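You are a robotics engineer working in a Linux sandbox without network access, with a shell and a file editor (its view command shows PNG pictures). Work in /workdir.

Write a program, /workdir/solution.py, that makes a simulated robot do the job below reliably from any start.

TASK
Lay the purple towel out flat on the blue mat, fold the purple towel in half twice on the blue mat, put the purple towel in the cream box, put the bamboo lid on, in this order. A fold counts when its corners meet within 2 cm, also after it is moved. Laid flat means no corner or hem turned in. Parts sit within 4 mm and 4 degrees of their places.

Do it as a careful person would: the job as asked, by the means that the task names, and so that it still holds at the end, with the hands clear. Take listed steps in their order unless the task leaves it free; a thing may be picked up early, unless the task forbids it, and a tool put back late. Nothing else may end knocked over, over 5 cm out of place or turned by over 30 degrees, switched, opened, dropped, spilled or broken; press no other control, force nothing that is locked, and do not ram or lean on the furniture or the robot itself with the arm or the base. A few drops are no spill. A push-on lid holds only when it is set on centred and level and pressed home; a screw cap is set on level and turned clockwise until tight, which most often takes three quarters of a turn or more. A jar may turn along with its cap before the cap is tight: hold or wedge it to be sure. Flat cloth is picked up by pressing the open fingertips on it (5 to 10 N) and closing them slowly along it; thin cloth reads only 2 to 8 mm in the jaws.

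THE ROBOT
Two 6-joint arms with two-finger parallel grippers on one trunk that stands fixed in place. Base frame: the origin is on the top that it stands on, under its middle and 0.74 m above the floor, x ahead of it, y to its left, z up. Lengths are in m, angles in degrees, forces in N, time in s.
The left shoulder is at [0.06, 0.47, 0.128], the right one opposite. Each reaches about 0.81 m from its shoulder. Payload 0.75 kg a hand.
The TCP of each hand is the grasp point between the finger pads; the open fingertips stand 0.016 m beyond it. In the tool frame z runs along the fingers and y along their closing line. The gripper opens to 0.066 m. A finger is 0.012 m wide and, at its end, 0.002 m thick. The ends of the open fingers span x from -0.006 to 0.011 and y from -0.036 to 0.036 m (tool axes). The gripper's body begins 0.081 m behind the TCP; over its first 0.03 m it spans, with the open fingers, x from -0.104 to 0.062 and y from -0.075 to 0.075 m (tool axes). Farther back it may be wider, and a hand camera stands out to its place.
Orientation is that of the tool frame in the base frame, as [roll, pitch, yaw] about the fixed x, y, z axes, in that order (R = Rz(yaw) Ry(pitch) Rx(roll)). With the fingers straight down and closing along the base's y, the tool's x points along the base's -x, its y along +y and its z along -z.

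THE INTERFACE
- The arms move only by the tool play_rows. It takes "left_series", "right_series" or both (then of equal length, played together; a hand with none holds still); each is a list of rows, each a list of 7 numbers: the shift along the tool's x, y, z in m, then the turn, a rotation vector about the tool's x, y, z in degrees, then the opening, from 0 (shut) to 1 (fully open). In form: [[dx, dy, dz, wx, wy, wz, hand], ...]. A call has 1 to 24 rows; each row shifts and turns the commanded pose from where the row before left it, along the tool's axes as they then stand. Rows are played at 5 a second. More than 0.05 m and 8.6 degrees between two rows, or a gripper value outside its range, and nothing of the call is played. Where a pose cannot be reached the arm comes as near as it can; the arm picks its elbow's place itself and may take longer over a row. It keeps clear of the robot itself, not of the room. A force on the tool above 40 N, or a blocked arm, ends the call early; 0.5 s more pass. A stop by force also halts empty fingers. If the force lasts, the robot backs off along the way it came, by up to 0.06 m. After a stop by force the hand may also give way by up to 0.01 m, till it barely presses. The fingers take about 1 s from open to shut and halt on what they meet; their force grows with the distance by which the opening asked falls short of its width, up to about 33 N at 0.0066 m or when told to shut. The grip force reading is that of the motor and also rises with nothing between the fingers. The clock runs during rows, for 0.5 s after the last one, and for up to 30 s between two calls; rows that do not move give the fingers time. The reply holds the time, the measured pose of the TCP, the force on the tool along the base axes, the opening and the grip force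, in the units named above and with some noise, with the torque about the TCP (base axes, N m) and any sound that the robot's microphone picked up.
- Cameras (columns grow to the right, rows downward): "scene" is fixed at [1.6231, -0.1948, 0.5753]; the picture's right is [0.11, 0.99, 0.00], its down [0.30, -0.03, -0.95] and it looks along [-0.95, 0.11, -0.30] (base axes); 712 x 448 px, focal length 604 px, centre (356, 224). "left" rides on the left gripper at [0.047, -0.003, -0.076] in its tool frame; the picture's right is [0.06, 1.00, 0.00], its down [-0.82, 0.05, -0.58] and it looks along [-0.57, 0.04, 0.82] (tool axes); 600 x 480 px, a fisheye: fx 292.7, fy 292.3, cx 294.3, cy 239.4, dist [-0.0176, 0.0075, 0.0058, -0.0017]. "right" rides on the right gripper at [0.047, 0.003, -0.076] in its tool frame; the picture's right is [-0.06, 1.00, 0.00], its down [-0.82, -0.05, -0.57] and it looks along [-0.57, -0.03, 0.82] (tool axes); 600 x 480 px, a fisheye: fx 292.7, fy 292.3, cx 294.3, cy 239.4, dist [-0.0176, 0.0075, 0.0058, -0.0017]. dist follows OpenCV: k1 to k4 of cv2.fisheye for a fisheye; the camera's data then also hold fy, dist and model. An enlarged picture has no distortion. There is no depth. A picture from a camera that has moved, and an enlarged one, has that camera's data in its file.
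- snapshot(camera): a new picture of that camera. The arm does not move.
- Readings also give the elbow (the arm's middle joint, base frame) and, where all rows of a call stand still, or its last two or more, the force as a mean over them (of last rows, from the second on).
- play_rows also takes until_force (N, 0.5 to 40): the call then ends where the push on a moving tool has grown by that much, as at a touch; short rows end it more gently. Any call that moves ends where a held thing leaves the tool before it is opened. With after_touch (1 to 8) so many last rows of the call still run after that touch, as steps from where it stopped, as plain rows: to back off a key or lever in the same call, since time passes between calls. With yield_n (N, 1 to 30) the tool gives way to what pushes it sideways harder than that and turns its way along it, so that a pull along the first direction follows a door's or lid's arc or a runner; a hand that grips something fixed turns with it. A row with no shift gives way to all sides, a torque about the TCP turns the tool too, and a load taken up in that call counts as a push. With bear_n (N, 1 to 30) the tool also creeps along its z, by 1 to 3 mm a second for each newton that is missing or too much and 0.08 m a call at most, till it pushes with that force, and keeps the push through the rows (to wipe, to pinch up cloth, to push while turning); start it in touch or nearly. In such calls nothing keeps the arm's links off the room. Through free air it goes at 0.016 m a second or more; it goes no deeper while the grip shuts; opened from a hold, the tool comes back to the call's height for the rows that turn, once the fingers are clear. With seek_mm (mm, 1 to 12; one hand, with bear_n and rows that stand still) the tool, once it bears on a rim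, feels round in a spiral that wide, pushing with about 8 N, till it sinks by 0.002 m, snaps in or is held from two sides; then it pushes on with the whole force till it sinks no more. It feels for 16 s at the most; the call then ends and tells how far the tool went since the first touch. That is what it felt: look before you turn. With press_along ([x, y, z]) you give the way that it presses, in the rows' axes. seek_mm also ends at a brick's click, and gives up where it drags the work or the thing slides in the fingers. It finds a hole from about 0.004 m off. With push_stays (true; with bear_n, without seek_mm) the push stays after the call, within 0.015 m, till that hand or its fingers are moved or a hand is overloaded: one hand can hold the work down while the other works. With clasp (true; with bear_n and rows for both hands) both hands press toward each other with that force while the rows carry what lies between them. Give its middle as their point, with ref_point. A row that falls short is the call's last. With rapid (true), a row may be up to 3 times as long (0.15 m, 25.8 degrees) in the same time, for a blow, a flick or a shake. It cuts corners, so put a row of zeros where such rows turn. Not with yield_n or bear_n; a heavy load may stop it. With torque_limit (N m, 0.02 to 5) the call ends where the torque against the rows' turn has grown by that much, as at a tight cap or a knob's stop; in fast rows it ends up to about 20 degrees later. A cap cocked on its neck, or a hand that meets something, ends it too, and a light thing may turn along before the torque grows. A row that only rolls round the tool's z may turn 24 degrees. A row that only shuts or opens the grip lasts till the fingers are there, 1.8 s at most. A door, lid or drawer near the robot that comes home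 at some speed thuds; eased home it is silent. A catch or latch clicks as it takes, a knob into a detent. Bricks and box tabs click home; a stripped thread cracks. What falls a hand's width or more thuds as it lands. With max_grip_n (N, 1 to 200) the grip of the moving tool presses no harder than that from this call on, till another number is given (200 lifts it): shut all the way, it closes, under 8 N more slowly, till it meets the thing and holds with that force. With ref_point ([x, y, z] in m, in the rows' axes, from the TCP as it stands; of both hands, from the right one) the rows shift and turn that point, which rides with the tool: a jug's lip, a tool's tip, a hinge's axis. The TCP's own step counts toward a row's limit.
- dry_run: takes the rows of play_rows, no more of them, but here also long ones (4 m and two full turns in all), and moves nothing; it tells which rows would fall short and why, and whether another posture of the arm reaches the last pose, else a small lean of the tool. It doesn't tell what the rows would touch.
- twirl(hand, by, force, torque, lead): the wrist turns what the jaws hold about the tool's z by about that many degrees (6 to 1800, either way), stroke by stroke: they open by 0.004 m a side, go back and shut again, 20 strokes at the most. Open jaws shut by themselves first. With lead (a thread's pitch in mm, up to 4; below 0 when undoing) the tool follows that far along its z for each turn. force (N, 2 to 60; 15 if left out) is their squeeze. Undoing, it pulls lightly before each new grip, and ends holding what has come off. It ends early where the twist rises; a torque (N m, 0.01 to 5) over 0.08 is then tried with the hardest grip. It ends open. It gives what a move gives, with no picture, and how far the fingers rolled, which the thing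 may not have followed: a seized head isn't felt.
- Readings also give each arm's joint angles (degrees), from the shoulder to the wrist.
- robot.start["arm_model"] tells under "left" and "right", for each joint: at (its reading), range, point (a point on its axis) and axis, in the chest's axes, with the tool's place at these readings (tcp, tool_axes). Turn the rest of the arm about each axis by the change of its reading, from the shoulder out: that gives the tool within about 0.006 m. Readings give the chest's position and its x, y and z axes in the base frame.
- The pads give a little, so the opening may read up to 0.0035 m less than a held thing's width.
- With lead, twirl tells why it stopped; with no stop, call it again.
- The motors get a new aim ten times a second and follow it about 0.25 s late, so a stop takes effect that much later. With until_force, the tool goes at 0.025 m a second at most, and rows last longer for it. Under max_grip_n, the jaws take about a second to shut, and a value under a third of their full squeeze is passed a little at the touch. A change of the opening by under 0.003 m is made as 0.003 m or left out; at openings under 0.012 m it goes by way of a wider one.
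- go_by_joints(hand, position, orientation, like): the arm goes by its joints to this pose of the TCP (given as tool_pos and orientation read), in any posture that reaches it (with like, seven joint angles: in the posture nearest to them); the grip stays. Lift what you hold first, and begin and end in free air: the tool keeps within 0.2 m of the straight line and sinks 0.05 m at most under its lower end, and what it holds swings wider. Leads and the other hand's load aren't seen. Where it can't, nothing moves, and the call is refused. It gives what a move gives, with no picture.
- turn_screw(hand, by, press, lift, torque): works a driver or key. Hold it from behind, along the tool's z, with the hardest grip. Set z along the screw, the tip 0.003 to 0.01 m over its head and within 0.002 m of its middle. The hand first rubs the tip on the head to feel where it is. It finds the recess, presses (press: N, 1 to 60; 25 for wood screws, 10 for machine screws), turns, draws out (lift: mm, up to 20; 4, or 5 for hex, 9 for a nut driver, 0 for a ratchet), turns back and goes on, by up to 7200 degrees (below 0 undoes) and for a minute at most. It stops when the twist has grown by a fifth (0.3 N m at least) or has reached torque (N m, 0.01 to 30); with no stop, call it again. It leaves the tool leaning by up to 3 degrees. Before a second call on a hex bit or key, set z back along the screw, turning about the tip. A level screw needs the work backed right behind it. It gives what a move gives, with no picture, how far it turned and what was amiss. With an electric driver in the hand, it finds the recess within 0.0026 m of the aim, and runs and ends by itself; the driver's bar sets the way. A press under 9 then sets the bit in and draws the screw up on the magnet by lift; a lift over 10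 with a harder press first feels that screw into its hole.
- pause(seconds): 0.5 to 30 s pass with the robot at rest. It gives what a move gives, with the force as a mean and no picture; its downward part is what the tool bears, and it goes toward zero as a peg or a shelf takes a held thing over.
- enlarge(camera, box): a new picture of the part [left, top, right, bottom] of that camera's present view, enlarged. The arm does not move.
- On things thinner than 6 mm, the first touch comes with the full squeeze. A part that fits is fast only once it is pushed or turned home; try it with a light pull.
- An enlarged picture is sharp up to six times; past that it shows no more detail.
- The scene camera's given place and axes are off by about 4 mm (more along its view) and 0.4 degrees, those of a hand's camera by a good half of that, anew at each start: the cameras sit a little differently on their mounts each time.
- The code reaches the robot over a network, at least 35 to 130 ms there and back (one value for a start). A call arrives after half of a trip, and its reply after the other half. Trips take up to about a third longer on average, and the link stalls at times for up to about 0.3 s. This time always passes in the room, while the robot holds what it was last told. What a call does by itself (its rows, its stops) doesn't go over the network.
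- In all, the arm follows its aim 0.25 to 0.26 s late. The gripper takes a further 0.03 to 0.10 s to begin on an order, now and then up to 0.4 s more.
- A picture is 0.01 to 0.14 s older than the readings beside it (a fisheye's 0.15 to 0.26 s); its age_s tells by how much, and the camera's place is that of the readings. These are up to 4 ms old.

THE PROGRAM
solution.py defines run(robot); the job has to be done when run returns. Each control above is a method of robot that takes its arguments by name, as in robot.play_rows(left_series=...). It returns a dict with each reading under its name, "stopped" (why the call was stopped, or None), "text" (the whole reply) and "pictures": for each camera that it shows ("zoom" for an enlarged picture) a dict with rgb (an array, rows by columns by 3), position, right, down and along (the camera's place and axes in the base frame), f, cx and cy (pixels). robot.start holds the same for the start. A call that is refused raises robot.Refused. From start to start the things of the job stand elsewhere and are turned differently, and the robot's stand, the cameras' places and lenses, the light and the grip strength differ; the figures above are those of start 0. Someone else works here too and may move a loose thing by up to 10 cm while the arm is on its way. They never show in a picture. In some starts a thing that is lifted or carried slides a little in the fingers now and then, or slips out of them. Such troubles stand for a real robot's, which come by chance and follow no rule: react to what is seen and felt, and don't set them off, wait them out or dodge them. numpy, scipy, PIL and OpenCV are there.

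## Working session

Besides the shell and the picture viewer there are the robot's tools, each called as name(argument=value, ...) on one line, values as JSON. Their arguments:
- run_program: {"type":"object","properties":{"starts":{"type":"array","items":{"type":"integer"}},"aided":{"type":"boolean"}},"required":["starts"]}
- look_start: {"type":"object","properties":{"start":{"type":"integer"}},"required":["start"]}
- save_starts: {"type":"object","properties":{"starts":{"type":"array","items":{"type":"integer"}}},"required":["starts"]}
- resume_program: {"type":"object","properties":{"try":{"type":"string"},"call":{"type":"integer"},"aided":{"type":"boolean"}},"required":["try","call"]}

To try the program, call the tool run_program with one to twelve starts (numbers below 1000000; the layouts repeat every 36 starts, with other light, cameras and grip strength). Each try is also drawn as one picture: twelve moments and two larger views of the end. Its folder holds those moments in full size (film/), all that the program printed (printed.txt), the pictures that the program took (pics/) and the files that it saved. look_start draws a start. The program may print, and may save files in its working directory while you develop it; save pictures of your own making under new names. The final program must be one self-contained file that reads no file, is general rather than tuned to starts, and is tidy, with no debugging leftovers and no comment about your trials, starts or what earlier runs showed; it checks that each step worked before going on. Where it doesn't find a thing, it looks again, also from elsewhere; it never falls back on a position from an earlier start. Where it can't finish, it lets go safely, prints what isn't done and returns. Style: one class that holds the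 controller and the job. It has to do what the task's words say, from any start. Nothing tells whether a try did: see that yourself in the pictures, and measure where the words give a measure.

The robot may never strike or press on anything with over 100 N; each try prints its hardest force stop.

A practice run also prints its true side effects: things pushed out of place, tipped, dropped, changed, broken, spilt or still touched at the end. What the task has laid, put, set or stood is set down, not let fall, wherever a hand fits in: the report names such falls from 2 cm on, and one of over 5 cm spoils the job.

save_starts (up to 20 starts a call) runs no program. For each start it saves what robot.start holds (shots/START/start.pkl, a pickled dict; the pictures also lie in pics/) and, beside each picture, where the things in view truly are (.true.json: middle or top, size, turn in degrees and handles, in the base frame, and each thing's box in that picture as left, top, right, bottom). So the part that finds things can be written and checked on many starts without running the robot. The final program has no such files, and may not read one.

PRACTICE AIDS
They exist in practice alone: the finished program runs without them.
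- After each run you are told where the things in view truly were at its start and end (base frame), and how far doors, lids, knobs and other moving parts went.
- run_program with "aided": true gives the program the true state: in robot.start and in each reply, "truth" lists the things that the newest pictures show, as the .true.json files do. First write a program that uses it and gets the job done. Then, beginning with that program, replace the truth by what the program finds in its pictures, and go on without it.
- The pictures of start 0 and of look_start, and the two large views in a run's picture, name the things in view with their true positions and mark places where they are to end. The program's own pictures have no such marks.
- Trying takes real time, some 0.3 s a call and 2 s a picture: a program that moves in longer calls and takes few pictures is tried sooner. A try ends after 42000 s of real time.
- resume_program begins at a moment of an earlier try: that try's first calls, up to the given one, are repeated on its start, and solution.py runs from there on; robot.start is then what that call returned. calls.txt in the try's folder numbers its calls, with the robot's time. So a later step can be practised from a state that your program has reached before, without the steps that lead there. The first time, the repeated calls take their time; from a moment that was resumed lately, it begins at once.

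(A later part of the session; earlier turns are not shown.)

```bash
cd /workdir; cat dev/sight.py; cat dev/devjob.py
```

```text
# ---------------------------------------------------------------- the table from above

def from_above(view, image, height=0.0, stride=1):
    """The image laid on a level plane, in the cells of PLAN."""
    cells = PLAN[::stride, ::stride]
    return sample(image, project(view, np.dstack([cells, np.full(cells.shape[:2], height)])))


def in_sight(view):
    """The pixels that show neither the robot nor the lens's dark rim."""
    dark = ~lit(view, 0.48) & (np.hypot(view.red, view.blue) < 0.16) | ~lit(view, 0.2)
    return ~morph(morph(dark, cv2.MORPH_OPEN, 7), cv2.MORPH_DILATE, 9)


def warmth(view):
    return np.clip(view.red - view.blue, -0.04, 0.4)


def match_rectangle(plan, half, weights, where, near):
    """The best place of a rectangle in a coarse plan, as (x, y, yaw) and a score; the yaw lies near the given one.

    The weights count the plan's mean in the rectangle's middle, just inside it and just outside it."""
    span = np.arange(-np.hypot(*half) - 0.02, np.hypot(*half) + 0.02, 2 * CELL)
    span = np.concatenate([-span[span > CELL][::-1], [0], span[span > CELL]])
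    offsets = np.stack(np.meshgrid(span, span, indexing="ij"), -1)
    best = (-np.inf, None)
    for yaw in near + np.arange(-48, 49, 3.0):
        depth = (half - np.abs(offsets @ turn(yaw)[:2, :2])).min(-1)
        zones = depth > 0.04, (depth > 0) & (depth < 0.014), (depth < 0) & (depth > -0.014)
        kernel = sum(weight * zone / zone.sum() for weight, zone in zip(weights, zones))
        score = np.where(where[::2, ::2], cv2.filter2D(plan, -1, kernel, borderType=cv2.BORDER_CONSTANT), -np.inf)
        cell = np.unravel_index(score.argmax(), score.shape)
        if score[cell] > best[0]:
            best = (score[cell], np.array([*PLAN[::2, ::2][cell], yaw]))
    return best[1], best[0]


def fit_rectangle(view, image, half, pose, spread, searches, least):
    """Fit a rectangle's pose to where the image falls off outward; also gives each side's share of hits."""
    along = np.linspace(-0.88, 0.88, 32)
    ones = np.ones_like(along)
    points = np.concatenate([np.stack(pair, -1) for pair in ((ones, along), (-ones, along), (along, ones), (along, -ones))]) * half
    normals = np.repeat([[1, 0], [-1, 0], [0, 1], [0, -1]], len(along), axis=0)
    visible, guess = in_sight(view), np.array(pose, float)
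    for search in searches:
        offsets = np.linspace(-search, search, 41)
        axes = axes_of(pose)
        pixels = project(view, pose[:3] + (points[:, None] + normals[:, None] * offsets[:, None]) @ axes[:, :2].T)
        way = unit(pixels[:, -1:] - pixels[:, :1])
        fall = (sample(image, pixels - way) - sample(image, pixels + way)) * (sample(visible, pixels) > 0.99)
        peak = fall.argmax(1)[:, None]
        near = np.linalg.norm(pixels - np.take_along_axis(pixels, peak[..., None], 1), axis=-1) < 3
        weight = np.maximum(fall - 0.6 * fall.max(1, keepdims=True), 0) * near
        found = (fall.max(1) > least) & (peak[:, 0] % 40 > 0)
        if found.sum() < 15:
            return pose, np.zeros(4)
        ray = rays(view, (pixels * weight[..., None]).sum(1)[found] / weight.sum(1)[found, None])

        def misses(trial):
            axes = axes_of(trial)
            sheet = unit(np.cross(trial[:3] + points[found] @ axes[:, :2].T - view.at, normals[found, ::-1] @ axes[:, :2].T))
            return (sheet * ray).sum(1) * view.focal[0]

        def cost(trial, width):
            miss = misses(trial) / width
            return np.concatenate([np.sign(miss) * np.sqrt(np.log1p(miss**2)), (trial - guess) / spread])

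        for width in (4.0, 1.0):
            pose = least_squares(cost, pose, args=(width,), x_scale=spread, max_nfev=20, ftol=1e-4).x
    found[found] = np.abs(misses(pose)) < 1.5
    return pose, found.reshape(4, -1).mean(1)


def outline_of(views, height):
    """The towel's outline as evenly spaced points, with a flag on those that border on unseen ground."""
    towel, clear = np.zeros((2, *PLAN.shape[:2]), bool)
    for view in views:
        steep = np.linalg.norm(PLAN - view.at[:2], axis=-1) < 1.5 * (view.at[2] - height)
        mask = towel_mask(view)
        towel |= steep & (from_above(view, mask, height) > 0.5)
        clear |= steep & (from_above(view, in_sight(view) & ~mask, height) > 0.5)
    towel = morph(morph(towel & ~clear, cv2.MORPH_CLOSE, 3), cv2.MORPH_OPEN, 2)
    contours = cv2.findContours(towel.astype(np.uint8), cv2.RETR_EXTERNAL, cv2.CHAIN_APPROX_NONE)[0]
    contour = max(contours, key=cv2.contourArea, default=np.zeros((1, 1, 2), int))
    if cv2.contourArea(contour) * CELL**2 < 0.0008:
        return None
    columns, rows = contour[:, 0].T
    unseen = morph(morph(~towel & ~clear, cv2.MORPH_OPEN, 5), cv2.MORPH_DILATE, 7)[rows, columns]
    points = gaussian_filter1d(PLAN[rows, columns], 1.0, axis=0, mode="wrap")
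    way = np.cumsum(np.linalg.norm(points - np.roll(points, 1, axis=0), axis=1))
    even = np.stack([np.interp(np.arange(way[0], way[-1], CELL), way, values) for values in (*points.T, unseen)], -1)
    return SimpleNamespace(points=even[:, :2], unseen=even[:, 2] > 0, area=cv2.contourArea(contour) * CELL**2)


def corners_of(outline):
    """The outline's corners, each with its two sides and a flaw that is under 1 for a flat, square one."""
    points, count = outline.points, len(outline.points)
    back, ahead = unit(np.roll(points, 13, axis=0) - points), unit(np.roll(points, -13, axis=0) - points)
    turning = back[:, 1] * ahead[:, 0] - back[:, 0] * ahead[:, 1]
    sharpness = np.where(turning * turning.sum() > 0, (back * ahead).sum(1), -1)
    corners = []
    for index in np.nonzero((sharpness > -0.65) & (sharpness == maximum_filter1d(sharpness, 21, mode="wrap")))[0]:
        arms = [(index + way * np.arange(4, 26)) % count for way in (-1, 1)]
        middles = np.array([points[arm].mean(0) for arm in arms])
        sides = np.array([np.linalg.svd(points[arm] - middle)[2][0] for arm, middle in zip(arms, middles)])
        sides *= np.sign(((middles - points[index]) * sides).sum(1))[:, None]
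        normals = sides[:, ::-1] * [-1, 1]
        meet = np.linalg.lstsq(normals, (normals * middles).sum(1), rcond=None)[0]
        bend = max(np.abs((points[arm] - middle) @ normal).max() for arm, middle, normal in zip(arms, middles, normals))
        blunt = np.linalg.norm(points - meet, axis=1).min()
        flaw = max(abs(sides[0] @ sides[1]) / 0.3, bend / 0.0035, blunt / 0.007)
        if not outline.unseen[(index + np.arange(-8, 9)) % count].any():
            corners.append(SimpleNamespace(at=meet if flaw < 1.2 else points[index], sides=sides, flaw=flaw,
                                           inward=unit(back[index] + ahead[index]), sharpness=sharpness[index]))
    return corners


def creases_of(view, height):
    """Points (x, y) on the towel where its shading changes sharply, as at an edge that lies on it."""
    light = cv2.GaussianBlur(view.light, (0, 0), 1.0)
    return on_level(view, edges(light, morph(towel_mask(view), cv2.MORPH_ERODE, 9), 0.018)[:, :2], height)


def quad_of(outline):
    """The outline's extreme points (near right, near left, far left, far right) and the sides between them."""
    angle = wrap(cv2.minAreaRect(outline.points.astype(np.float32))[2], 90)
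    quad = np.array([outline.points[(outline.points @ heading(angle + way)).argmax()] for way in (225, 135, 45, -45)])
    return quad, np.linalg.norm(np.roll(quad, -1, axis=0) - quad, axis=1)


def lies_flat(towel):
    quad, sides = quad_of(towel)
    corners = [corner.at for corner in corners_of(towel) if corner.flaw < 1.2]
    return (len(corners) == 4 and cKDTree(corners).query(quad)[0].max() < 0.01 and len(towel.creases) < 60
            and (np.abs(sides - FLAT * 2) < 0.011).all() and towel.area > 0.985 * FLAT[0] * FLAT[1])


def has_size(towel, size, slack):
    return (np.abs(quad_of(towel)[1] - size * 2) < slack).all() and towel.area > 0.9 * size[0] * size[1]


def top_edge(view, corner, inward, aside, height):
    """How far inward of a corner the top layer's edge lies, at some distance aside from it.

    That edge is the innermost sharp step from dark to bright, or else the outline."""
    depth, spread = np.arange(-0.02, 0.06, 0.0005), np.linspace(-0.008, 0.008, 17)[:, None]
    steps = []
    for slant in np.linspace(-0.3, 0.3, 7):
        spots = corner + aside + spread[..., None] * unit(aside) + (depth + slant * spread)[..., None] * inward
        pixels = project(view, np.dstack([spots, np.full(spots.shape[:2], height)]))
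        light = sample(view.light, pixels).mean(0)
        steps.append(gaussian_filter1d(light, 2, order=1) - gaussian_filter1d(median_filter(np.gradient(light), 25), 2))
    step = np.max(steps, axis=0)
    outline = depth[np.argmax(sample(towel_mask(view), pixels).mean(0) > 0.5)]
    found = (step == maximum_filter1d(step, 9)) & (step > EDGE_STEP) & (depth < outline + 0.045)
    return np.max(depth[found], initial=outline)


def corner_gap(view, corner, ways, height):
    """The way from the top layer's corner to the farthest corner that shows under it, along the short and long side."""
    outline = outline_of([view], height)
    if outline is None or np.linalg.norm(outline.points - corner, axis=1).min() > 0.02:
        raise Setback("the towel is not where it was")
    top = [top_edge(view, corner, ways[0], 0.04 * ways[1], height), top_edge(view, corner, ways[1], 0.022 * ways[0], height)]
    points = (outline.points - corner) @ ways.T - CELL
    points = points[np.linalg.norm(points, axis=1) < 0.035]
    return max((top - points[(points @ slope).argmin()] for slope in ((1, 0.4), (0.4, 1))), key=np.linalg.norm)


def shift_between(old, new, spot):
    """How far the outline around a spot lies from where it was seen before; None if it is not the same."""
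    seen = new.points[~new.unseen & (np.linalg.norm(new.points - spot, axis=1) < 0.06)]
    if len(seen) < 12:
        return None
    tree, shift = cKDTree(old.points), np.zeros(2)
    for _ in range(30):
        gaps, nearest = tree.query(seen - shift)
        shift += np.average(seen - shift - old.points[nearest], axis=0, weights=1 / (gaps + 0.003))
    return shift if np.linalg.norm(shift) < 0.025 and np.median(gaps) < 0.006 else None


def corner_near(view, expected, height):
    """The towel's corner that the view shows by the expected place; that place if it shows none."""
    outline = outline_of([view], height)
    found = [corner.at for corner in (corners_of(outline) if outline else []) if np.linalg.norm(corner.at - expected) < 0.035]
    return min(found, key=lambda at: np.linalg.norm(at - expected), default=expected)


def open_edges(towel):
    """The long edges that lie uncovered across the table: (flaw, left end, right end, 1 if far else -1).

    Such an edge leaves a square corner along one of its sides, or it shows as a hem that lies on the cloth."""
    outline, creases = cKDTree(towel.points), cKDTree(towel.creases)
    found = []
    for right, left in combinations(sorted(corners_of(towel), key=lambda corner: corner.at[1]), 2):
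        along, length = unit(right.at - left.at), np.linalg.norm(right.at - left.at)
        line = np.linspace(left.at, right.at, 40)
        by_outline, by_hem = outline.query(line)[0], creases.query(line)[0]
        covered = np.mean(np.minimum(by_outline, by_hem) > 0.028)
        flaws = [min(end.flaw, 2) if (end.sides @ way).max() > 0.93 else 2 for end, way in ((left, along), (right, -along))]
        shown = min(flaws) < 1.5 or np.mean((by_hem < 0.02) & (by_outline > 0.02)) > 0.25
        if shown and covered < 0.3 and 0.335 < length < 0.425 and along[1] < -0.65:
            way = np.sign((line.mean(0) - towel.points.mean(0)) @ across(along))
            found.append((sum(flaws) + 4 * covered + 10 * abs(length - FLAT[0]) - 0.3 * way, left.at, right.at, way))
    return found


def hanging_length(view, top):
    """How far the towel hangs below a point, as the scene camera sees it."""
    side, z = np.meshgrid(np.arange(-0.2, 0.2, CELL), np.arange(0, top[2], CELL))
    plane = np.dstack([top[:2] + side[..., None] * across(unit(top[:2] - view.at[:2])), z])
    mask = morph(sample(towel_mask(view, 0.28), project(view, plane)) > 0.5, cv2.MORPH_CLOSE, 5)
    count, labels, stats, _ = cv2.connectedComponentsWithStats(mask.astype(np.uint8))
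    if count < 2:
        raise Setback("the towel does not hang from the hand")
    return np.clip(top[2] - z[labels == 1 + stats[1:, 4].argmax()].min() + 0.018, 0.24, 0.44)


def depth_in(pose, points):
    """How far points lie inside the outline of the box or the lid; negative outside it."""
    return (CASE_HALF - np.abs((points - pose[:2]) @ turn(pose[3])[:2, :2])).min(-1)


def left_wall(box):
    return box[:2] + CASE_HALF * [[1, 1], [-1, 1]] @ turn(box[3])[:2, :2].T


def fit_box(view, guess, slant=0.5):
    """The rim's pose: first by the walls' colour, then by the bright rim around the opening."""
    spread = np.array([0.01, 0.01, 0.005, 3, slant, slant])
    pose, _ = fit_rectangle(view, warmth(view), CASE_HALF - 0.002, guess, spread, (0.015, 0.006), 0.02)
    return fit_rectangle(view, -view.light, OPENING_HALF, pose, spread / 2, (0.005, 0.003), 0.03)


def fit_lid(view, guess):
    spread = np.array([0.01, 0.01, 0.01, 3, 3, 3])
    return fit_rectangle(view, view.red - view.blue, CASE_HALF, guess, spread, (0.02, 0.008, 0.004), 0.02)


import os, sys, time, pickle, re, traceback
np.set_printoptions(precision=4, suppress=True, linewidth=220)
START = int(re.search(r'start(\d+)', os.getcwd()).group(1))
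LOG = open('log.txt', 'w', buffering=1)
def say(*a): print(*a, file=LOG)
_print = print
def print(*a, **k):
    _print(*a, **k)
    if 'file' not in k: _print('PRINT', *a, file=LOG)
def r3(a, n=3): return np.round(np.asarray(a, float), n).tolist()
CAP = 520
class Spy:
    def __init__(s, robot, n=0):
        s._r = robot; s.start = robot.start; s.Refused = robot.Refused; s.n = n; s.truth = robot.start.get('truth'); s.calls = []; s.t = robot.start.get('t', 0); s.known = {}; s.lidlog = False
    def __getattr__(s, name):
        def f(**k):
            t = time.time()
            if s.t > CAP: raise KeyboardInterrupt('cap')
            try: r = getattr(s._r, name)(**k)
            except s.Refused as e:
                say('REFUSED', name, e); raise
            s.n += 1; s.t = r.get('t', s.t)
            if r.get('truth'):
                s.truth = r['truth']
                for th in r['truth']: s.known[th['name']] = th
            s.calls.append((name, k, {a: b for a, b in r.items() if a not in ('pictures', 'text')} | {'offsets': dict(s.job.offsets)}))
            if name == 'play_rows' and s.lidlog:
                say('      lid', *[(t['centre'], t['yaw'], t['tilt']) for t in r.get('truth') or [] if t['name'] in ('bamboo lid', 'cream box') and 'centre' in t])
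            if name == 'play_rows':
                hs = [h for h in HANDS if h + '_series' in k]
                say(f'    #{s.n} t{r["t"]} w{time.time()-t:.0f} n{len(k[hs[0]+"_series"])}', *[f"|{h[0]} {r[h+'_tool_pos']} {r[h+'_orientation']} F{r[h+'_contact_force']} o{r[h+'_opening']} g{r[h+'_finger_force']}" for h in hs], (r['stopped'] or '')[:90],
                    *[l[:200] for l in r['text'].split('\n') if 'reach' in l or 'sound' in l or 'hear' in l])
            return r
        return f
class Dev(TowelJob):
    def __init__(s, robot, n=0):
        super().__init__(Spy(robot, n)); s.views = []; s.notes = []; s.robot.job = s
    def err(s, h): return error_model(h, *read_pose(s.reading, h)) @ s.offsets[h]
    def tw(s):
        t = s.robot.known.get('purple towel')
        return '' if t is None else f"corners {r3(t['own_corners'])} open {t.get('lies_open')}"
    def picture(s, camera):
        v = super().picture(camera)
        if camera == 'scene':
            say(f'    #{s.robot.n} scene v{len(s.views)}'); s.keep('scene', v)
        return v
    def look(s, hand, *a, **k):
        t = time.process_time()
        v = super().look(hand, *a, **k)
        say(f'    #{s.robot.n} look', hand, f'v{len(s.views)}', v.exact, (s.err(hand)[:3] * 1000).round(1), np.degrees(s.err(hand)[3:]).round(1), 'th', r3(np.degrees(s.offsets[hand][:6]),1), r3(s.offsets[hand][6:]*1000,0), 'pose', s.pose(hand).round(3), f'cpu {time.process_time()-t:.1f}')
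        s.keep(hand, v); return v
    def keep(s, name, v):
        s.views.append(dict(name=name, call=s.robot.n, step=getattr(s, '_step', ''), rgb=v.rgb, at=v.at.copy(), axes=v.axes, focal=v.focal, centre=v.centre, fisheye=v.fisheye, cast=s.cast.get(name, (0, 0)), truth=s.robot.truth,
                            poses={h: s.pose(h) for h in HANDS}, mat=None if s.mat is None else s.mat.copy(), box=s.box, reading={a: b for a, b in s.reading.items() if a not in ('pictures', 'text')}, error={h: s.err(h) for h in HANDS}, offsets=dict(s.offsets)))
    def state(s): return {k: v for k, v in vars(s).items() if k not in ('robot', 'views', 'reading', 'notes', 'box_seen')}
    def progress(s, towel, *a):
        r = super().progress(towel, *a)
        quad, sides = quad_of(towel)
        say('  PROGRESS', a, '->', r, 'quad', r3(quad), 'sides', r3(sides), 'area', round(towel.area, 4), 'unseen', int(towel.unseen.sum()), 'creases', len(towel.creases), 'flaws', r3([c.flaw for c in corners_of(towel)], 1))
        say('  TRUTH', s.tw())
        s.notes.append(('towel', s.robot.n, len(s.views), towel, r))
        return r
    def corners_meet(s, towel, indices, folds):
        s.notes.append(('meet', s.robot.n, len(s.views), towel, (indices, folds)))
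        r = super().corners_meet(towel, indices, folds); say('  MEET', r, folds, 'sides', r3(quad_of(towel)[1]), s.overreach, s.tw()); return r
    def box_moved(s):
        r = super().box_moved(); say('  MOVED?', r, [(t['centre'], t['yaw']) for n, t in s.robot.known.items() if n == 'cream box']); return r
    def save(s): pickle.dump((s.views, s.robot.calls), open('log.pkl', 'wb')); pickle.dump(s.notes, open('notes.pkl', 'wb'))
def _logged(name):
    def f(s, *a, **k):
        say(f'STEP {name} at #{s.robot.n} t{s.robot.t} v{len(s.views)}')
        os.makedirs('states', exist_ok=True); pickle.dump((s.state(), a), open(f'states/{s.robot.n}_{name}.pkl', 'wb'))
        before, s._step = getattr(s, '_step', ''), name
        s.robot.lidlog |= name == 'grip_knob'
        try: return getattr(TowelJob, name)(s, *a, **k)
        except Setback as e:
            say(f'SETBACK in {name}: {e}'); raise
        finally:
            s._step = before
            if name in ('find_box', 'put_lid_on', 'grip_knob', 'work_in'):
                say('  BOX', r3(s.box, 4) if s.box is not None else None, 'lid', r3(s.lid, 4) if s.lid is not None else None, [(n, {k: v for k, v in t.items() if k in ('centre', 'middle', 'turn', 'turn_deg', 'yaw', 'tilt')}) for n, t in s.robot.known.items() if n in ('cream box', 'bamboo lid')])
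            if name == 'put_in_box': say('  INBOX', s.tw())
            if name in ('spread', 'fold_across', 'fold_along', 'put_in_box', 'put_lid_on'): s.save()
    return f
for _n in 'find_mat find_box survey make_room spread shake_out hang_by_tip take_tail lay_by_diagonal lay_out fold_across fold_along put_in_box scoop release_stack put_lid_on grip_knob work_in put_lid_back recover'.split():
    if hasattr(TowelJob, _n): setattr(Dev, _n, _logged(_n))
_fit_rectangle = fit_rectangle
def fit_rectangle(view, image, half, pose, *a):
    p, h = _fit_rectangle(view, image, half, pose, *a); say('      fit', r3(p[:3], 4), r3(p[3:], 2), r3(h, 2)); return p, h
_corner_gap = corner_gap
def corner_gap(*a):
    r = _corner_gap(*a); say('  GAP', r3(r * 1000, 1), round(1000 * np.linalg.norm(r), 1)); return r
def run(robot):
    j = Dev(robot)
    try: experiment(j)
    except (Exception, KeyboardInterrupt):
        traceback.print_exc(limit=-3); traceback.print_exc(file=LOG)
    say('END', j.robot.t); j.save()
def experiment(j): j.run()
```

```bash
cd /workdir/dev; cat x_box.py; cat x_fold.py; cat variants.json; cat k.txt; cat t_rel.py; cat t_pb.py; cat tools.py; cat sum.sh; cat t_in.py; ls ../runs | tail -40
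```

```text
import json
def _release_stack(j, inward):
    say(f'STEP release_stack at #{j.robot.n} t{j.robot.t}')
    pin, tilt = j.inner_tip(STACK_HELD), j.pose("right")[4:] @ inward
    j.holding.clear()
    ws = np.linspace(STACK_HELD, FULL_OPENING, 13)[1:]
    ts = np.interp(ws, np.array(P['rw']) / 1000, [tilt, *P['rt']])
    j.play({"right": [pinning(pin, inward, w, t) for w, t in zip(ws, ts)]}, **({'bear_n': P['rf']} if P['rf'] else {}))
    pin = j.inner_tip(FULL_OPENING)
    j.move({"right": [pinning(pin + [0, 0, z], inward, FULL_OPENING, t)[:6] for z, t in ((0.004, 2), (0.06, 2))]})
    j.look('right', False)
    raise KeyboardInterrupt
Dev.release_stack = _release_stack
def experiment(j):
    global P, LAYING, SCOOP_TILTS
    k = int(open('/workdir/dev/k.txt').read()); open('/workdir/dev/k.txt', 'w').write(str(k + 1))
    P = json.load(open('/workdir/dev/variants.json')); say('VARIANT', P['list'][k]); P = P['base'] | P['list'][k]
    LAYING = P['laying']; SCOOP_TILTS = [min(np.degrees(np.arcsin(min(P['step'] / w, 1))), P['t2']) for w in np.linspace(66, 12, 13)]
    f = sorted(__import__('glob').glob(f'/workdir/runs/015_start{START}/states/*_put_in_box.pkl'))[0]
    st, a = pickle.load(open(f, 'rb')); vars(j).update(st); j.mat_doubt = np.zeros((6, 6))
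    j.box = np.array([0.295, -0.2237, 0.0529, -14.0983, 0.6162, 0.0689])
    Dev.find_box = lambda s: None; Dev.box_moved = lambda s, b: False
    try: j.put_in_box(a[0])
    except Setback as e: say('SETBACK', e)
    except KeyboardInterrupt: pass

import json
def experiment(j):
    k = int(open('/workdir/dev/k.txt').read()); open('/workdir/dev/k.txt', 'w').write(str(k + 1))
    P = json.load(open('/workdir/dev/variants.json')); say('VARIANT', P['list'][k]); P = P['base'] | P['list'][k]
    f = sorted(__import__('glob').glob(f'/workdir/runs/046_start{START}/states/*_fold_along.pkl'))[0]
    st, a = pickle.load(open(f, 'rb')); vars(j).update(st); j.mat_doubt = np.zeros((6, 6))
    n = {7: 119, 8: 131, 34: 190, 35: 238}[START]
    C = pickle.load(open(f'/workdir/runs/046_start{START}/log.pkl', 'rb'))[1]
    j.offsets = dict(C[n][2]['offsets']); j.holding = {'left'}; j.grip['left'] = 0.0
    near_right, near_left, far_left, far_right = quad_of(a[0])[0]
    along = unit(near_right + far_right - near_left - far_left); yaw = bearing(across(along))
    now = j.reading; j.reading = C[n + (START == 35)][2]; goal = j.pose('left')[:2]; j.reading = now
    def show(tag):
        T = np.array(j.robot.known['purple towel']['own_corners']); O = np.argsort(np.array([t for t in C[n - 1][2]['truth'] if t['name'] == 'purple towel'][0]['own_corners'])[:, 2])
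        T = T[O]; line = f"{tag} tip {r3(j.pose('left')[:3] * 1000, 0)} o{j.reading['left_opening']} F{j.reading['left_contact_force']} bottom {r3(T[0] * 1000, 0)} rel {((T[1:] - T[0]) * 1000).round().astype(int).tolist()}"
        print(line)
    goal = goal + P['shift'] * along
    for b, z in P['path']:
        j.move({'left': [posture('left', goal - b * along, z, yaw)]}); show(f'at {b} {z}')
    j.settle({'left': posture('left', goal, P['z'], yaw)}); show('down')
    if P['kind'] == 'plain':
        j.release(['left'], P['open'], (*P['right'] * along, 0.047)); show('end')
        return
    bear = {'bear_n': P['f']} if P['f'] else {}
    if P['f']:
        j.play({'left': [[*j.pose('left'), 0]] * 3}, **bear); show('pressed')
    here = j.pose('left'); pin = here[:3] - [*0.003 * along, 0]; tilt = -here[4:] @ along
    j.holding.clear()
    stages = np.linspace((0.006, tilt), (P['open'] * FULL_OPENING, P['tilt']), 8)[1:]
    j.play({'left': [pinning(pin, -along, *s) for s in stages]}, **bear); show('open')
    here = j.pose('left')
    j.move({'left': [here + [0, 0, 0.012, 0, 0, 0], here + [*P['right'] * along, 0.05, 0, 0, 0]]}); show('end')
{"base": {"kind": "pin", "shift": 0.014, "path": [], "z": 0.026, "open": 0.6, "right": 0.015, "f": 0, "tilt": -10},
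 "list": [{"path": [[0.04, 0.1], [0.015, 0.075], [0.004, 0.05]]}, {"path": [[0.02, 0.045]]}, {"path": [[0.06, 0.13], [0.02, 0.11], [-0.005, 0.07]]}]}
2exec(open('/workdir/dev/t_fold.py').read().split("if __name__")[0])
def rel(n,s):
    V,C=L(n,s); S=steps(n,s); f=lambda a: str((np.asarray(a)*1000).round().astype(int).tolist()).replace(', ',' ')
    for k,(nm,a) in enumerate(S):
        if nm!='scoop': continue
        b=next((x for m,x in S[k+1:] if m in ('survey','put_lid_on','recover','find_box')),len(C)); O=None; seen=False
        print('--',n,s,a)
        for i in range(a,min(b,len(C))):
            c=C[i]; P=corners(c)
            if c[0]!='play_rows' or P is None or 'right_series' not in c[1]: continue
            if O is None: O=np.argsort(P[:,2])
            seen|=c[2]['right_opening']<0.06
            if (not seen and (C[i+1][0]!='play_rows' or C[i+1][2]['right_opening']>0.06)) or (tip(c,'right')[2]>0.11 and c[2]['right_opening']<0.06 and tip(c,'right')[2]<0.2) or (0.03<tip(c,'right')[2]<0.11 and c[2]['right_opening']<0.06): continue
            P=P[O]; tcp,ax=read_pose(c[2],'right'); e=error_model('right',tcp,ax)@c[2]['offsets']['right']; ax=rotation(e[3:])@ax
            w=unit(ax[:2,1]); R=np.array([[w[0],w[1],0],[-w[1],w[0],0],[0,0,1]])
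            print(i+1,f"o{c[2]['right_opening']*1000:.1f} tilt {np.degrees(np.arcsin(ax[2,1])):.0f} tip{f(tip(c,'right'))} bottom-tip(in,side,z){f((P[0]-tip(c,'right'))@R.T)} rel{f((P[1:]-P[0])@R.T)} spread {1000*np.linalg.norm(P[:,None,:2]-P[:,:2],axis=-1).max():.0f}")
if __name__=='__main__':
    for n in sys.argv[1:]:
        for d in runs(n): rel(int(n),int(d.split('start')[1]))
exec(open('/workdir/dev/t_fold.py').read().split("if __name__")[0])
f=lambda a: str((np.asarray(a)*1000).round().astype(int).tolist()).replace(', ',' ')
def pb(n,s):
    V,C=L(n,s); S=steps(n,s); off=matoff(V)
    for k,(nm,a) in enumerate(S):
        if nm!='scoop': continue
        b=next((x for m,x in S[k+1:] if m in ('survey','put_lid_on','recover','find_box')),len(C)); O=None
        print('--',n,s,a); bx=None
        for i in range(a,min(b,len(C))):
            c=C[i]; P=corners(c)
            if c[0]!='play_rows' or P is None or 'right_series' not in c[1]: continue
            if O is None: O=np.argsort(P[:,2])
            t=[t for t in c[2]['truth'] if t['name']=='cream box' and 'centre' in t]; bx=t[0] if t else bx
            tp=tip(c,'right')-off; P=P[O]; mid=[t for t in c[2]['truth'] if t['name']=='purple towel'][0]
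            tcp,ax=read_pose(c[2],'right'); e=error_model('right',tcp,ax)@c[2]['offsets']['right']; ax=rotation(e[3:])@ax
            if bx and np.linalg.norm(tp[:2]-bx['centre'][:2])<0.13: o=np.r_[bx['centre'][:2],0]; w=-heading(bx['yaw']-90)
            else: o=np.zeros(3); w=np.array([0,1.])
            R=np.array([[w[0],w[1],0],[-w[1],w[0],0],[0,0,1]])
            print(i+1,f"o{c[2]['right_opening']*1000:.1f} tilt {np.degrees(np.arcsin(ax[2,1])):.0f} tip{f((tp-o)@R.T)} corners{f((P-o)@R.T)} mid{f((np.array(mid.get('middle',mid.get('centre')))-o)@R.T)} F{c[2]['right_contact_force']}")
for n in sys.argv[1:]:
    for d in runs(n): pb(int(n),int(d.split('start')[1]))
exec(open('/workdir/dev/core.py').read())
exec('def sheet'+open('/workdir/dev/cam.py').read().split('def sheet')[1])
import pickle,glob,os,re,sys,time
np.set_printoptions(precision=4,suppress=True,linewidth=200)
def runs(n): return sorted(glob.glob(f'/workdir/runs/{int(n):03d}_*'),key=lambda s:int(re.search(r'start(\d+)',s).group(1)))
def load(d): return pickle.load(open(d+'/log.pkl','rb'))
def toview(e):
    pic=dict(rgb=e['rgb'],position=e['at'],right=e['axes'][:,0],down=e['axes'][:,1],along=e['axes'][:,2],f=e['focal'][0],fy=e['focal'][1],cx=e['centre'][0],cy=e['centre'][1])
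    if e['fisheye'] is not None: pic.update(model='fisheye',dist=e['fisheye'])
    return make_view(pic,e['cast'])
def label(im,t):
    im=np.ascontiguousarray(im); cv2.putText(im,str(t),(4,16),0,.55,(0,0,0),3); cv2.putText(im,str(t),(4,16),0,.55,(255,255,0),1); return im
def topv(v,x0=.08,x1=.6,y0=-.2,y1=.62,res=.0015,z=.003,img=None):
    X,Y=np.meshgrid(np.arange(x0,x1,res),np.arange(y0,y1,res),indexing='ij')
    return sample(v.rgb if img is None else img,project(v,np.stack([X,Y,0*X+z],-1))).astype(np.uint8)
def crop(v,c=(.33,.2,.15),half=.36,size=(400,300)):
    q=project(v,np.array(c)); s=half*v.focal[0]/np.linalg.norm(v.at-c)
    k=size[0]/(2*s); M=np.array([[k,0,size[0]/2-k*q[0]],[0,k,size[1]/2-k*q[1]]])
    return cv2.warpAffine(v.rgb,M,size,flags=cv2.INTER_CUBIC)
def tcorners(e):
    t=[t for t in (e['truth'] or []) if t['name']=='purple towel']
    return np.array(t[0]['own_corners']) if t else None
exec(open('/workdir/dev/sight.py').read())
def L(n,s): return load(f'/workdir/runs/{n:03d}_start{s}')
def tr(e,name):
    t=[t for t in (e['truth'] or []) if t['name']==name]
    return t[-1] if t else None
def show(V,idx,cols=3,size=None):
    sheet([label(V[i]['rgb'].copy() if size is None else cv2.resize(V[i]['rgb'],size,interpolation=cv2.INTER_AREA),f"{i} {V[i]['name']} {V[i].get('step','')}") for i in idx],cols)
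def draw(v,pose,half=CASE_HALF,im=None,col=(255,0,0)):
    im=v.rgb.copy() if im is None else im
    t=np.linspace(-1,1,33); o=np.ones_like(t)
    P=np.concatenate([np.stack(p,-1) for p in ((o,t),(-o,t),(t,o),(t,-o))])*half
    for q in project(v,pose[:3]+P@axes_of(pose)[:,:2].T): cv2.circle(im,(int(round(q[0])),int(round(q[1]))),1,col,-1)
    return im
#!/bin/bash
for d in /workdir/runs/$(printf %03d $1)_start${2:-*}; do echo "== $d"; grep -E "^STEP (hang|take_tail|lay|fold|put|shake|make_room)|SETBACK|PRINT|END|Error|Traceback|REFUSED" $d/log.txt | sed -E 's/STEP (\w+) at #([0-9]+) t([0-9]+).*/\1#\2/' | cut -c1-110 | tr '\n' ' '; echo; done
exec(open('/workdir/dev/tools.py').read())
ims=[]
for d in runs(sys.argv[1]):
    if len(sys.argv)>2 and d.split('start')[1] not in sys.argv[2:]: continue
    V,C=load(d); idx=[i for i,e in enumerate(V) if e['step']=='put_in_box' and e['name']=='right']
    for i in idx:
        e=V[i]; v=toview(e); T=tcorners(e); b=e['box']
        u=heading(b[3]); w=across(u)
        a,c=np.meshgrid(np.arange(-.11,.14,.0005),np.arange(-.11,.11,.0005),indexing='ij')
        P=np.dstack([b[:2]+a[...,None]*u+c[...,None]*w,0*a+0.024])
        im=sample(v.rgb,project(v,P)).astype(np.uint8)
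        for k,t in enumerate(T[np.argsort(T[:,2])]):
            q=(t[:2]-b[:2]); cv2.circle(im,(int((q@w+.11)/.0005),int((q@u+.11)/.0005)),3,[(255,0,0),(0,160,0),(0,0,255),(0,0,0)][k],-1)
        ims.append(label(im,d.split('/')[-1]))
sheet(ims,3)
023_start33
024_start33
025_start33
026_start33
027_start33
028_start33
029_start33
030_start33
031_start33
032_start33
033_start33
034_start33
035_start33
036_start33
037_start33
038_start33
039_start33
040_start33
041_start33
042_start33
043_start33
044_start33
045_start33
046_start34
046_start35
046_start7
046_start8
047_start8
048_start8
049_start8
050_start8
051_start10
051_start15
051_start34
051_start35
052_start15
053_start36
053_start37
053_start38
053_start39
```

```bash
cd /workdir/dev; python t_rel.py 51 53; bash sum.sh 53; bash sum.sh 51; cat t_fold.py | head -40
```

```text
-- 51 10 138
146 o66.0 tilt 19 tip[282 -31 12] bottom-tip(in,side,z)[-8 68 -9] rel[[-5 -2 5] [-18 0 11] [-13 1 21]] spread 18
147 o12.9 tilt 29 tip[288 5 9] bottom-tip(in,side,z)[-37 58 -6] rel[[-1 -8 3] [-9 -14 4] [-6 4 40]] spread 18
149 o11.4 tilt 42 tip[283 72 245] bottom-tip(in,side,z)[-30 52 -34] rel[[3 2 15] [-5 0 15] [-7 23 46]] spread 24
157 o65.4 tilt 11 tip[357 -225 19] bottom-tip(in,side,z)[-37 64 -11] rel[[-7 -6 3] [-10 -5 9] [-3 3 19]] spread 11
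158 o65.7 tilt 2 tip[360 -226 84] bottom-tip(in,side,z)[-34 63 -76] rel[[-6 -3 5] [-11 -1 11] [-4 4 19]] spread 11
-- 51 34 152
159 o66.0 tilt 19 tip[294 -71 12] bottom-tip(in,side,z)[-24 74 -9] rel[[-5 3 6] [-19 1 12] [-6 1 22]] spread 19
160 o9.0 tilt 28 tip[302 -43 11] bottom-tip(in,side,z)[-46 57 -1] rel[[-5 2 7] [-16 -5 12] [2 12 31]] spread 25
162 o8.4 tilt 37 tip[305 34 246] bottom-tip(in,side,z)[-52 44 -17] rel[[10 20 6] [-2 15 7] [13 36 33]] spread 39
170 o66.0 tilt 10 tip[464 -293 18] bottom-tip(in,side,z)[-16 64 -10] rel[[-7 2 4] [-8 10 8] [6 14 20]] spread 18
171 o66.0 tilt 2 tip[465 -294 88] bottom-tip(in,side,z)[-17 64 -80] rel[[-7 3 4] [-8 10 8] [6 15 18]] spread 17
-- 51 35 166
174 o65.9 tilt 20 tip[289 18 15] bottom-tip(in,side,z)[-33 67 -12] rel[[-7 -1 5] [-8 -4 13] [5 3 16]] spread 15
175 o13.7 tilt 28 tip[293 47 10] bottom-tip(in,side,z)[-46 47 -7] rel[[-5 -5 0] [-4 -1 11] [4 12 38]] spread 19
177 o12.5 tilt 51 tip[289 118 239] bottom-tip(in,side,z)[-16 54 -37] rel[[-6 -2 0] [-13 4 13] [-10 25 40]] spread 28
178 o12.5 tilt 18 tip[319 -222 224] bottom-tip(in,side,z)[-26 53 -13] rel[[-3 1 5] [-2 2 22] [17 22 43]] spread 29
186 o65.9 tilt 10 tip[453 -173 15] bottom-tip(in,side,z)[-39 62 -7] rel[[-12 -5 4] [-9 -6 14] [8 11 15]] spread 26
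187 o65.9 tilt 2 tip[456 -169 89] bottom-tip(in,side,z)[-35 74 -80] rel[[-12 -8 5] [-10 -9 11] [6 6 14]] spread 23
-- 53 37 152
159 o66.0 tilt 19 tip[253 17 12] bottom-tip(in,side,z)[-8 58 -9] rel[[-8 2 6] [-13 0 11] [-7 0 24]] spread 13
160 o11.2 tilt 28 tip[258 47 11] bottom-tip(in,side,z)[-29 45 -8] rel[[-5 -2 4] [-8 -6 9] [8 8 47]] spread 21
162 o10.0 tilt 51 tip[256 126 230] bottom-tip(in,side,z)[-11 51 -25] rel[[-6 -1 3] [-10 -1 8] [-5 14 41]] spread 16
170 o65.8 tilt 11 tip[388 -185 15] bottom-tip(in,side,z)[-51 49 -7] rel[[14 7 5] [14 6 11] [19 7 25]] spread 21
171 o66.0 tilt 2 tip[394 -190 88] bottom-tip(in,side,z)[-48 47 -80] rel[[13 6 5] [12 5 11] [17 6 21]] spread 18
-- 53 39 282
290 o65.7 tilt 20 tip[277 -71 14] bottom-tip(in,side,z)[-24 62 -11] rel[[-9 2 7] [-8 3 13] [2 -5 28]] spread 13
291 o12.7 tilt 28 tip[275 -41 11] bottom-tip(in,side,z)[-36 43 -6] rel[[-8 -4 3] [-6 4 11] [19 12 54]] spread 31
293 o11.8 tilt 32 tip[271 29 245] bottom-tip(in,side,z)[-25 47 -16] rel[[-9 0 1] [-6 6 10] [11 14 53]] spread 24
300 o11.8 tilt 20 tip[346 -282 30] bottom-tip(in,side,z)[-32 49 -5] rel[[-10 -3 2] [-7 4 12] [40 1 64]] spread 51
301 o66.0 tilt 11 tip[368 -279 19] bottom-tip(in,side,z)[-33 59 -1] rel[[-12 3 4] [-7 3 12] [1 -7 32]] spread 16
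302 o66.0 tilt 2 tip[369 -281 85] bottom-tip(in,side,z)[-55 53 -77] rel[[-8 2 9] [7 7 11] [16 4 21]] spread 24
== /workdir/runs/053_start36
make_room#9 hang_by_tip#13 take_tail#24 lay_by_diagonal#35 lay_out#47 hang_by_tip#69 take_tail#80 lay_by_diagonal#92 hang_by_tip#104 take_tail#116 lay_by_diagonal#127 lay_out#139 lay_out#158 lay_out#177 lay_out#196 hang_by_tip#215 take_tail#226 lay_by_diagonal#238 lay_out#250 lay_out#271 fold_across#290 Traceback (most recent call last): END 520.3 
== /workdir/runs/053_start37
make_room#9 hang_by_tip#16 take_tail#27 lay_by_diagonal#38 lay_out#50 lay_out#71 fold_across#91 fold_along#121 put_in_box#148 SETBACK in put_in_box: the folds came apart in the box PRINT Trying again: the folds came apart in the box. shake_out#185 hang_by_tip#199 take_tail#211 lay_by_diagonal#222 lay_out#234 hang_by_tip#254 take_tail#265 lay_by_diagonal#278 lay_out#290 lay_out#309 Traceback (most recent call last): END 521.2 
== /workdir/runs/053_start38
make_room#12 hang_by_tip#16 take_tail#27 lay_by_diagonal#38 lay_out#50 hang_by_tip#71 take_tail#82 lay_by_diagonal#93 lay_out#105 lay_out#125 hang_by_tip#144 take_tail#157 lay_by_diagonal#170 lay_out#182 lay_out#203 fold_across#224 fold_along#253 shake_out#280 hang_by_tip#294 take_tail#305 Traceback (most recent call last): END 521.1 
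== /workdir/runs/053_start39
make_room#9 hang_by_tip#16 take_tail#27 lay_by_diagonal#38 lay_out#50 hang_by_tip#69 take_tail#80 lay_by_diagonal#93 lay_out#105 lay_out#125 hang_by_tip#144 take_tail#155 lay_by_diagonal#167 lay_out#179 lay_out#201 fold_across#222 fold_along#250 put_in_box#278 SETBACK in put_in_box: the folds came apart in the box PRINT Trying again: the folds came apart in the box. shake_out#316 SETBACK in shake_out: the load slipped out of the fingers SETBACK in spread: the load slipped out of the fingers PRINT Trying again: the load slipped out of the fingers. shake_out#326 Traceback (most recent call last): END 526.0 
== /workdir/runs/051_start10
make_room#12 hang_by_tip#26 take_tail#37 lay_by_diagonal#47 lay_out#59 fold_across#78 fold_along#107 put_in_box#134 put_lid_on#165 PRINT The job is done. END 267.0 
== /workdir/runs/051_start15
make_room#12 hang_by_tip#38 take_tail#49 lay_by_diagonal#59 lay_out#71 lay_out#90 lay_out#109 fold_across#131 fold_along#161 shake_out#186 hang_by_tip#201 take_tail#214 lay_by_diagonal#226 lay_out#238 SETBACK in lay_out: stopped in row 6 (right hand): the force on the tool passed its limit at 40 N (the reading SETBACK in spread: stopped in row 6 (right hand): the force on the tool passed its limit at 40 N (the readings PRINT Trying again: stopped in row 6 (right hand): the force on the tool passed its limit at 40 N (the reading PRINT While clearing the hands: stopped in row 3 (right hand): the arm was blocked; the commanded pose is now  PRINT While clearing the hands: stopped in row 1 (right hand): the arm was blocked; the commanded pose is now  SETBACK in survey: stopped in row 4 (right hand): the arm was blocked; the commanded pose is now the measured  PRINT Trying again: stopped in row 4 (right hand): the arm was blocked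; the commanded pose is now the measured PRINT While clearing the hands: stopped in row 2 (right hand): the force on the tool passed its limit at 40 N  SETBACK in survey: stopped in row 10 (right hand): the arm was blocked; the commanded pose is now the measured PRINT Trying again: stopped in row 10 (right hand): the arm was blocked; the commanded pose is now the measure PRINT While clearing the hands: stopped in row 3 (right hand): the arm was blocked; the commanded pose is now  SETBACK in survey: stopped in row 2 (right hand): the arm was blocked; the commanded pose is now the measured  PRINT Trying again: stopped in row 2 (right hand): the arm was blocked; the commanded pose is now the measured PRINT While clearing the hands: stopped in row 3 (right hand): the arm was blocked; the commanded pose is now  SETBACK in survey: stopped in row 2 (right hand): the force on the tool passed its limit at 40 N (the readings PRINT Trying again: stopped in row 2 (right hand): the force on the tool passed its limit at 40 N (the reading PRINT While clearing the hands: stopped in row 2 (right hand): the force on the tool passed its limit at 40 N  SETBACK in survey: stopped in row 2 (right hand): the force on the tool passed its limit at 40 N (the readings PRINT Trying again: stopped in row 2 (right hand): the force on the tool passed its limit at 40 N (the reading PRINT While clearing the hands: stopped in row 3 (right hand): the arm was blocked; the commanded pose is now  SETBACK in survey: stopped in row 3 (right hand): the arm was blocked; the commanded pose is now the measured  PRINT Trying again: stopped in row 3 (right hand): the arm was blocked; the commanded pose is now the measured PRINT While clearing the hands: stopped in row 2 (right hand): the force on the tool passed its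 limit at 40 N  SETBACK in survey: stopped in row 2 (right hand): the force on the tool passed its limit at 40 N (the readings PRINT Trying again: stopped in row 2 (right hand): the force on the tool passed its limit at 40 N (the reading PRINT While clearing the hands: stopped in row 2 (right hand): the force on the tool passed its limit at 40 N  SETBACK in survey: stopped in row 3 (right hand): the arm was blocked; the commanded pose is now the measured  PRINT Trying again: stopped in row 3 (right hand): the arm was blocked; the commanded pose is now the measured PRINT While clearing the hands: stopped in row 3 (right hand): the arm was blocked; the commanded pose is now  SETBACK in survey: stopped in row 4 (right hand): the arm was blocked; the commanded pose is now the measured  PRINT Trying again: stopped in row 4 (right hand): the arm was blocked; the commanded pose is now the measured PRINT While clearing the hands: stopped in row 2 (right hand): the force on the tool passed its limit at 40 N  SETBACK in survey: stopped in row 2 (right hand): the force on the tool passed its limit at 40 N (the readings PRINT Trying again: stopped in row 2 (right hand): the force on the tool passed its limit at 40 N (the reading PRINT While clearing the hands: stopped in row 3 (right hand): the arm was blocked; the commanded pose is now  SETBACK in survey: stopped in row 2 (right hand): the force on the tool passed its limit at 40 N (the readings PRINT Trying again: stopped in row 2 (right hand): the force on the tool passed its limit at 40 N (the reading PRINT While clearing the hands: stopped in row 4 (right hand): the arm was blocked; the commanded pose is now  SETBACK in survey: stopped in row 2 (right hand): the force on the tool passed its limit at 40 N (the readings PRINT Trying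 again: stopped in row 2 (right hand): the force on the tool passed its limit at 40 N (the reading PRINT While clearing the hands: stopped in row 2 (right hand): the force on the tool passed its limit at 40 N  SETBACK in survey: stopped in row 3 (right hand): the arm was blocked; the commanded pose is now the measured  PRINT Trying again: stopped in row 3 (right hand): the arm was blocked; the commanded pose is now the measured PRINT While clearing the hands: stopped in row 3 (right hand): the arm was blocked; the commanded pose is now  SETBACK in survey: stopped in row 4 (right hand): the force on the tool passed its limit at 40 N (the readings PRINT Trying again: stopped in row 4 (right hand): the force on the tool passed its limit at 40 N (the reading PRINT While clearing the hands: stopped in row 3 (right hand): the arm was blocked; the commanded pose is now  SETBACK in survey: stopped in row 3 (right hand): the arm was blocked; the commanded pose is now the measured  PRINT Trying again: stopped in row 3 (right hand): the arm was blocked; the commanded pose is now the measured PRINT While clearing the hands: stopped in row 4 (right hand): the arm was blocked; the commanded pose is now  SETBACK in survey: stopped in row 4 (right hand): the arm was blocked; the commanded pose is now the measured  PRINT Trying again: stopped in row 4 (right hand): the arm was blocked; the commanded pose is now the measured PRINT While clearing the hands: stopped in row 2 (right hand): the force on the tool passed its limit at 40 N  SETBACK in survey: stopped in row 5 (right hand): the arm was blocked; the commanded pose is now the measured  PRINT Trying again: stopped in row 5 (right hand): the arm was blocked; the commanded pose is now the measured PRINT While clearing the hands: stopped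 in row 3 (right hand): the arm was blocked; the commanded pose is now  SETBACK in survey: stopped in row 3 (right hand): the arm was blocked; the commanded pose is now the measured  PRINT Trying again: stopped in row 3 (right hand): the arm was blocked; the commanded pose is now the measured PRINT While clearing the hands: stopped in row 3 (right hand): the arm was blocked; the commanded pose is now  SETBACK in survey: stopped in row 4 (right hand): the arm was blocked; the commanded pose is now the measured  PRINT Trying again: stopped in row 4 (right hand): the arm was blocked; the commanded pose is now the measured PRINT While clearing the hands: stopped in row 3 (right hand): the arm was blocked; the commanded pose is now  SETBACK in survey: stopped in row 4 (right hand): the arm was blocked; the commanded pose is now the measured  PRINT Trying again: stopped in row 4 (right hand): the arm was blocked; the commanded pose is now the measured PRINT While clearing the hands: stopped in row 4 (right hand): the arm was blocked; the commanded pose is now  SETBACK in survey: stopped in row 4 (right hand): the force on the tool passed its limit at 40 N (the readings PRINT Trying again: stopped in row 4 (right hand): the force on the tool passed its limit at 40 N (the reading PRINT While clearing the hands: stopped in row 2 (right hand): the arm was blocked; the commanded pose is now  SETBACK in survey: stopped in row 3 (right hand): the force on the tool passed its limit at 40 N (the readings PRINT Trying again: stopped in row 3 (right hand): the force on the tool passed its limit at 40 N (the reading PRINT While clearing the hands: stopped in row 3 (right hand): the arm was blocked; the commanded pose is now  SETBACK in survey: stopped in row 4 (right hand): the force on the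 tool passed its limit at 40 N (the readings PRINT Trying again: stopped in row 4 (right hand): the force on the tool passed its limit at 40 N (the reading PRINT While clearing the hands: stopped in row 3 (right hand): the arm was blocked; the commanded pose is now  SETBACK in survey: stopped in row 3 (right hand): the arm was blocked; the commanded pose is now the measured  PRINT Trying again: stopped in row 3 (right hand): the arm was blocked; the commanded pose is now the measured PRINT While clearing the hands: stopped in row 4 (right hand): the arm was blocked; the commanded pose is now  SETBACK in survey: stopped in row 3 (right hand): the arm was blocked; the commanded pose is now the measured  PRINT Trying again: stopped in row 3 (right hand): the arm was blocked; the commanded pose is now the measured PRINT While clearing the hands: stopped in row 4 (right hand): the arm was blocked; the commanded pose is now  SETBACK in survey: stopped in row 4 (right hand): the arm was blocked; the commanded pose is now the measured  PRINT Trying again: stopped in row 4 (right hand): the arm was blocked; the commanded pose is now the measured PRINT While clearing the hands: stopped in row 2 (right hand): the force on the tool passed its limit at 40 N  SETBACK in survey: stopped in row 4 (right hand): the arm was blocked; the commanded pose is now the measured  PRINT Trying again: stopped in row 4 (right hand): the arm was blocked; the commanded pose is now the measured PRINT While clearing the hands: stopped in row 3 (right hand): the arm was blocked; the commanded pose is now  SETBACK in survey: stopped in row 4 (right hand): the arm was blocked; the commanded pose is now the measured  PRINT Trying again: stopped in row 4 (right hand): the arm was blocked; the commanded pose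 is now the measured PRINT While clearing the hands: stopped in row 3 (right hand): the arm was blocked; the commanded pose is now  SETBACK in survey: stopped in row 4 (right hand): the arm was blocked; the commanded pose is now the measured  PRINT Trying again: stopped in row 4 (right hand): the arm was blocked; the commanded pose is now the measured PRINT While clearing the hands: stopped in row 3 (right hand): the arm was blocked; the commanded pose is now  SETBACK in survey: stopped in row 5 (right hand): the arm was blocked; the commanded pose is now the measured  PRINT Trying again: stopped in row 5 (right hand): the arm was blocked; the commanded pose is now the measured PRINT While clearing the hands: stopped in row 4 (right hand): the arm was blocked; the commanded pose is now  SETBACK in survey: stopped in row 4 (right hand): the arm was blocked; the commanded pose is now the measured  PRINT Trying again: stopped in row 4 (right hand): the arm was blocked; the commanded pose is now the measured PRINT While clearing the hands: stopped in row 2 (right hand): the force on the tool passed its limit at 40 N  SETBACK in survey: stopped in row 3 (right hand): the arm was blocked; the commanded pose is now the measured  PRINT Trying again: stopped in row 3 (right hand): the arm was blocked; the commanded pose is now the measured PRINT While clearing the hands: stopped in row 4 (right hand): the arm was blocked; the commanded pose is now  SETBACK in survey: stopped in row 4 (right hand): the arm was blocked; the commanded pose is now the measured  PRINT Trying again: stopped in row 4 (right hand): the arm was blocked; the commanded pose is now the measured PRINT While clearing the hands: stopped in row 3 (right hand): the arm was blocked; the commanded pose is now  SETBACK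 in survey: stopped in row 2 (right hand): the force on the tool passed its limit at 40 N (the readings PRINT Trying again: stopped in row 2 (right hand): the force on the tool passed its limit at 40 N (the reading PRINT While clearing the hands: stopped in row 2 (right hand): the force on the tool passed its limit at 40 N  SETBACK in survey: stopped in row 3 (right hand): the arm was blocked; the commanded pose is now the measured  PRINT Trying again: stopped in row 3 (right hand): the arm was blocked; the commanded pose is now the measured PRINT While clearing the hands: stopped in row 1 (right hand): the force on the tool passed its limit at 40 N  SETBACK in survey: stopped in row 4 (right hand): the arm was blocked; the commanded pose is now the measured  PRINT Trying again: stopped in row 4 (right hand): the arm was blocked; the commanded pose is now the measured PRINT While clearing the hands: stopped in row 2 (right hand): the force on the tool passed its limit at 40 N  SETBACK in survey: stopped in row 4 (right hand): the arm was blocked; the commanded pose is now the measured  PRINT Trying again: stopped in row 4 (right hand): the arm was blocked; the commanded pose is now the measured Traceback (most recent call last): Traceback (most recent call last): END 521.1 
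== /workdir/runs/051_start34
make_room#12 hang_by_tip#16 take_tail#27 lay_by_diagonal#38 lay_out#50 lay_out#71 fold_across#90 fold_along#120 put_in_box#148 put_lid_on#178 PRINT The job is done. END 278.5 
== /workdir/runs/051_start35
make_room#12 hang_by_tip#23 take_tail#36 lay_by_diagonal#48 lay_out#63 lay_out#84 fold_across#106 fold_along#135 put_in_box#162 put_lid_on#194 PRINT The job is done. END 313.5 
exec(open('/workdir/dev/tools.py').read())
def steps(n,s):
    out=[]
    for l in open(f'/workdir/runs/{n:03d}_start{s}/log.txt'):
        m=re.match(r'STEP (\w+) at #(\d+)',l)
        if m: out.append((m.group(1),int(m.group(2))))
    return out
def corners(c):
    t=[t for t in (c[2].get('truth') or []) if t['name']=='purple towel']
    return np.array(t[0]['own_corners']) if t else None
def tip(c,h):
    tcp,ax=read_pose(c[2],h); e=error_model(h,tcp,ax)@c[2]['offsets'][h] if 'offsets' in c[2] else np.zeros(6)
    return tcp+e[:3]+(rotation(e[3:])@ax)[:,2]*TCP_TO_TIP
def matoff(V):
    t=next(t for t in (tr(e,'blue mat') for e in V) if t); return np.r_[V[-1]['mat'][:2]-np.array(t['top'][:2]),0]
def trace(n,s,name):
    V,C=L(n,s); S=steps(n,s); off=matoff(V); base=V[0]['call']-1 if V[0]['call']>len(C) else 0
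    for k,(nm,a) in enumerate(S):
        if nm!=name: continue
        b=next((x for m,x in S[k+1:] if m in ('survey','put_lid_on','recover')),len(C))
        print('--',n,s,name,a)
        for i in range(a,min(b,len(C))):
            c=C[i]
            if c[0]!='play_rows': continue
            hs=[h for h in HANDS if h+'_series' in c[1]]; P=corners(c)
            print(i+1,*[f"{h[0]}{((tip(c,h)-off)*1000).round().astype(int).tolist()} o{c[2][h+'_opening']*1000:.1f}" for h in hs],None if P is None else str((P*1000).round().astype(int).tolist()).replace(', ',' '))
if __name__=='__main__':
    for d in runs(sys.argv[1]):
        s=int(d.split('start')[1])
        if len(sys.argv)<4 or str(s) in sys.argv[3:]: trace(int(sys.argv[1]),s,sys.argv[2])
```

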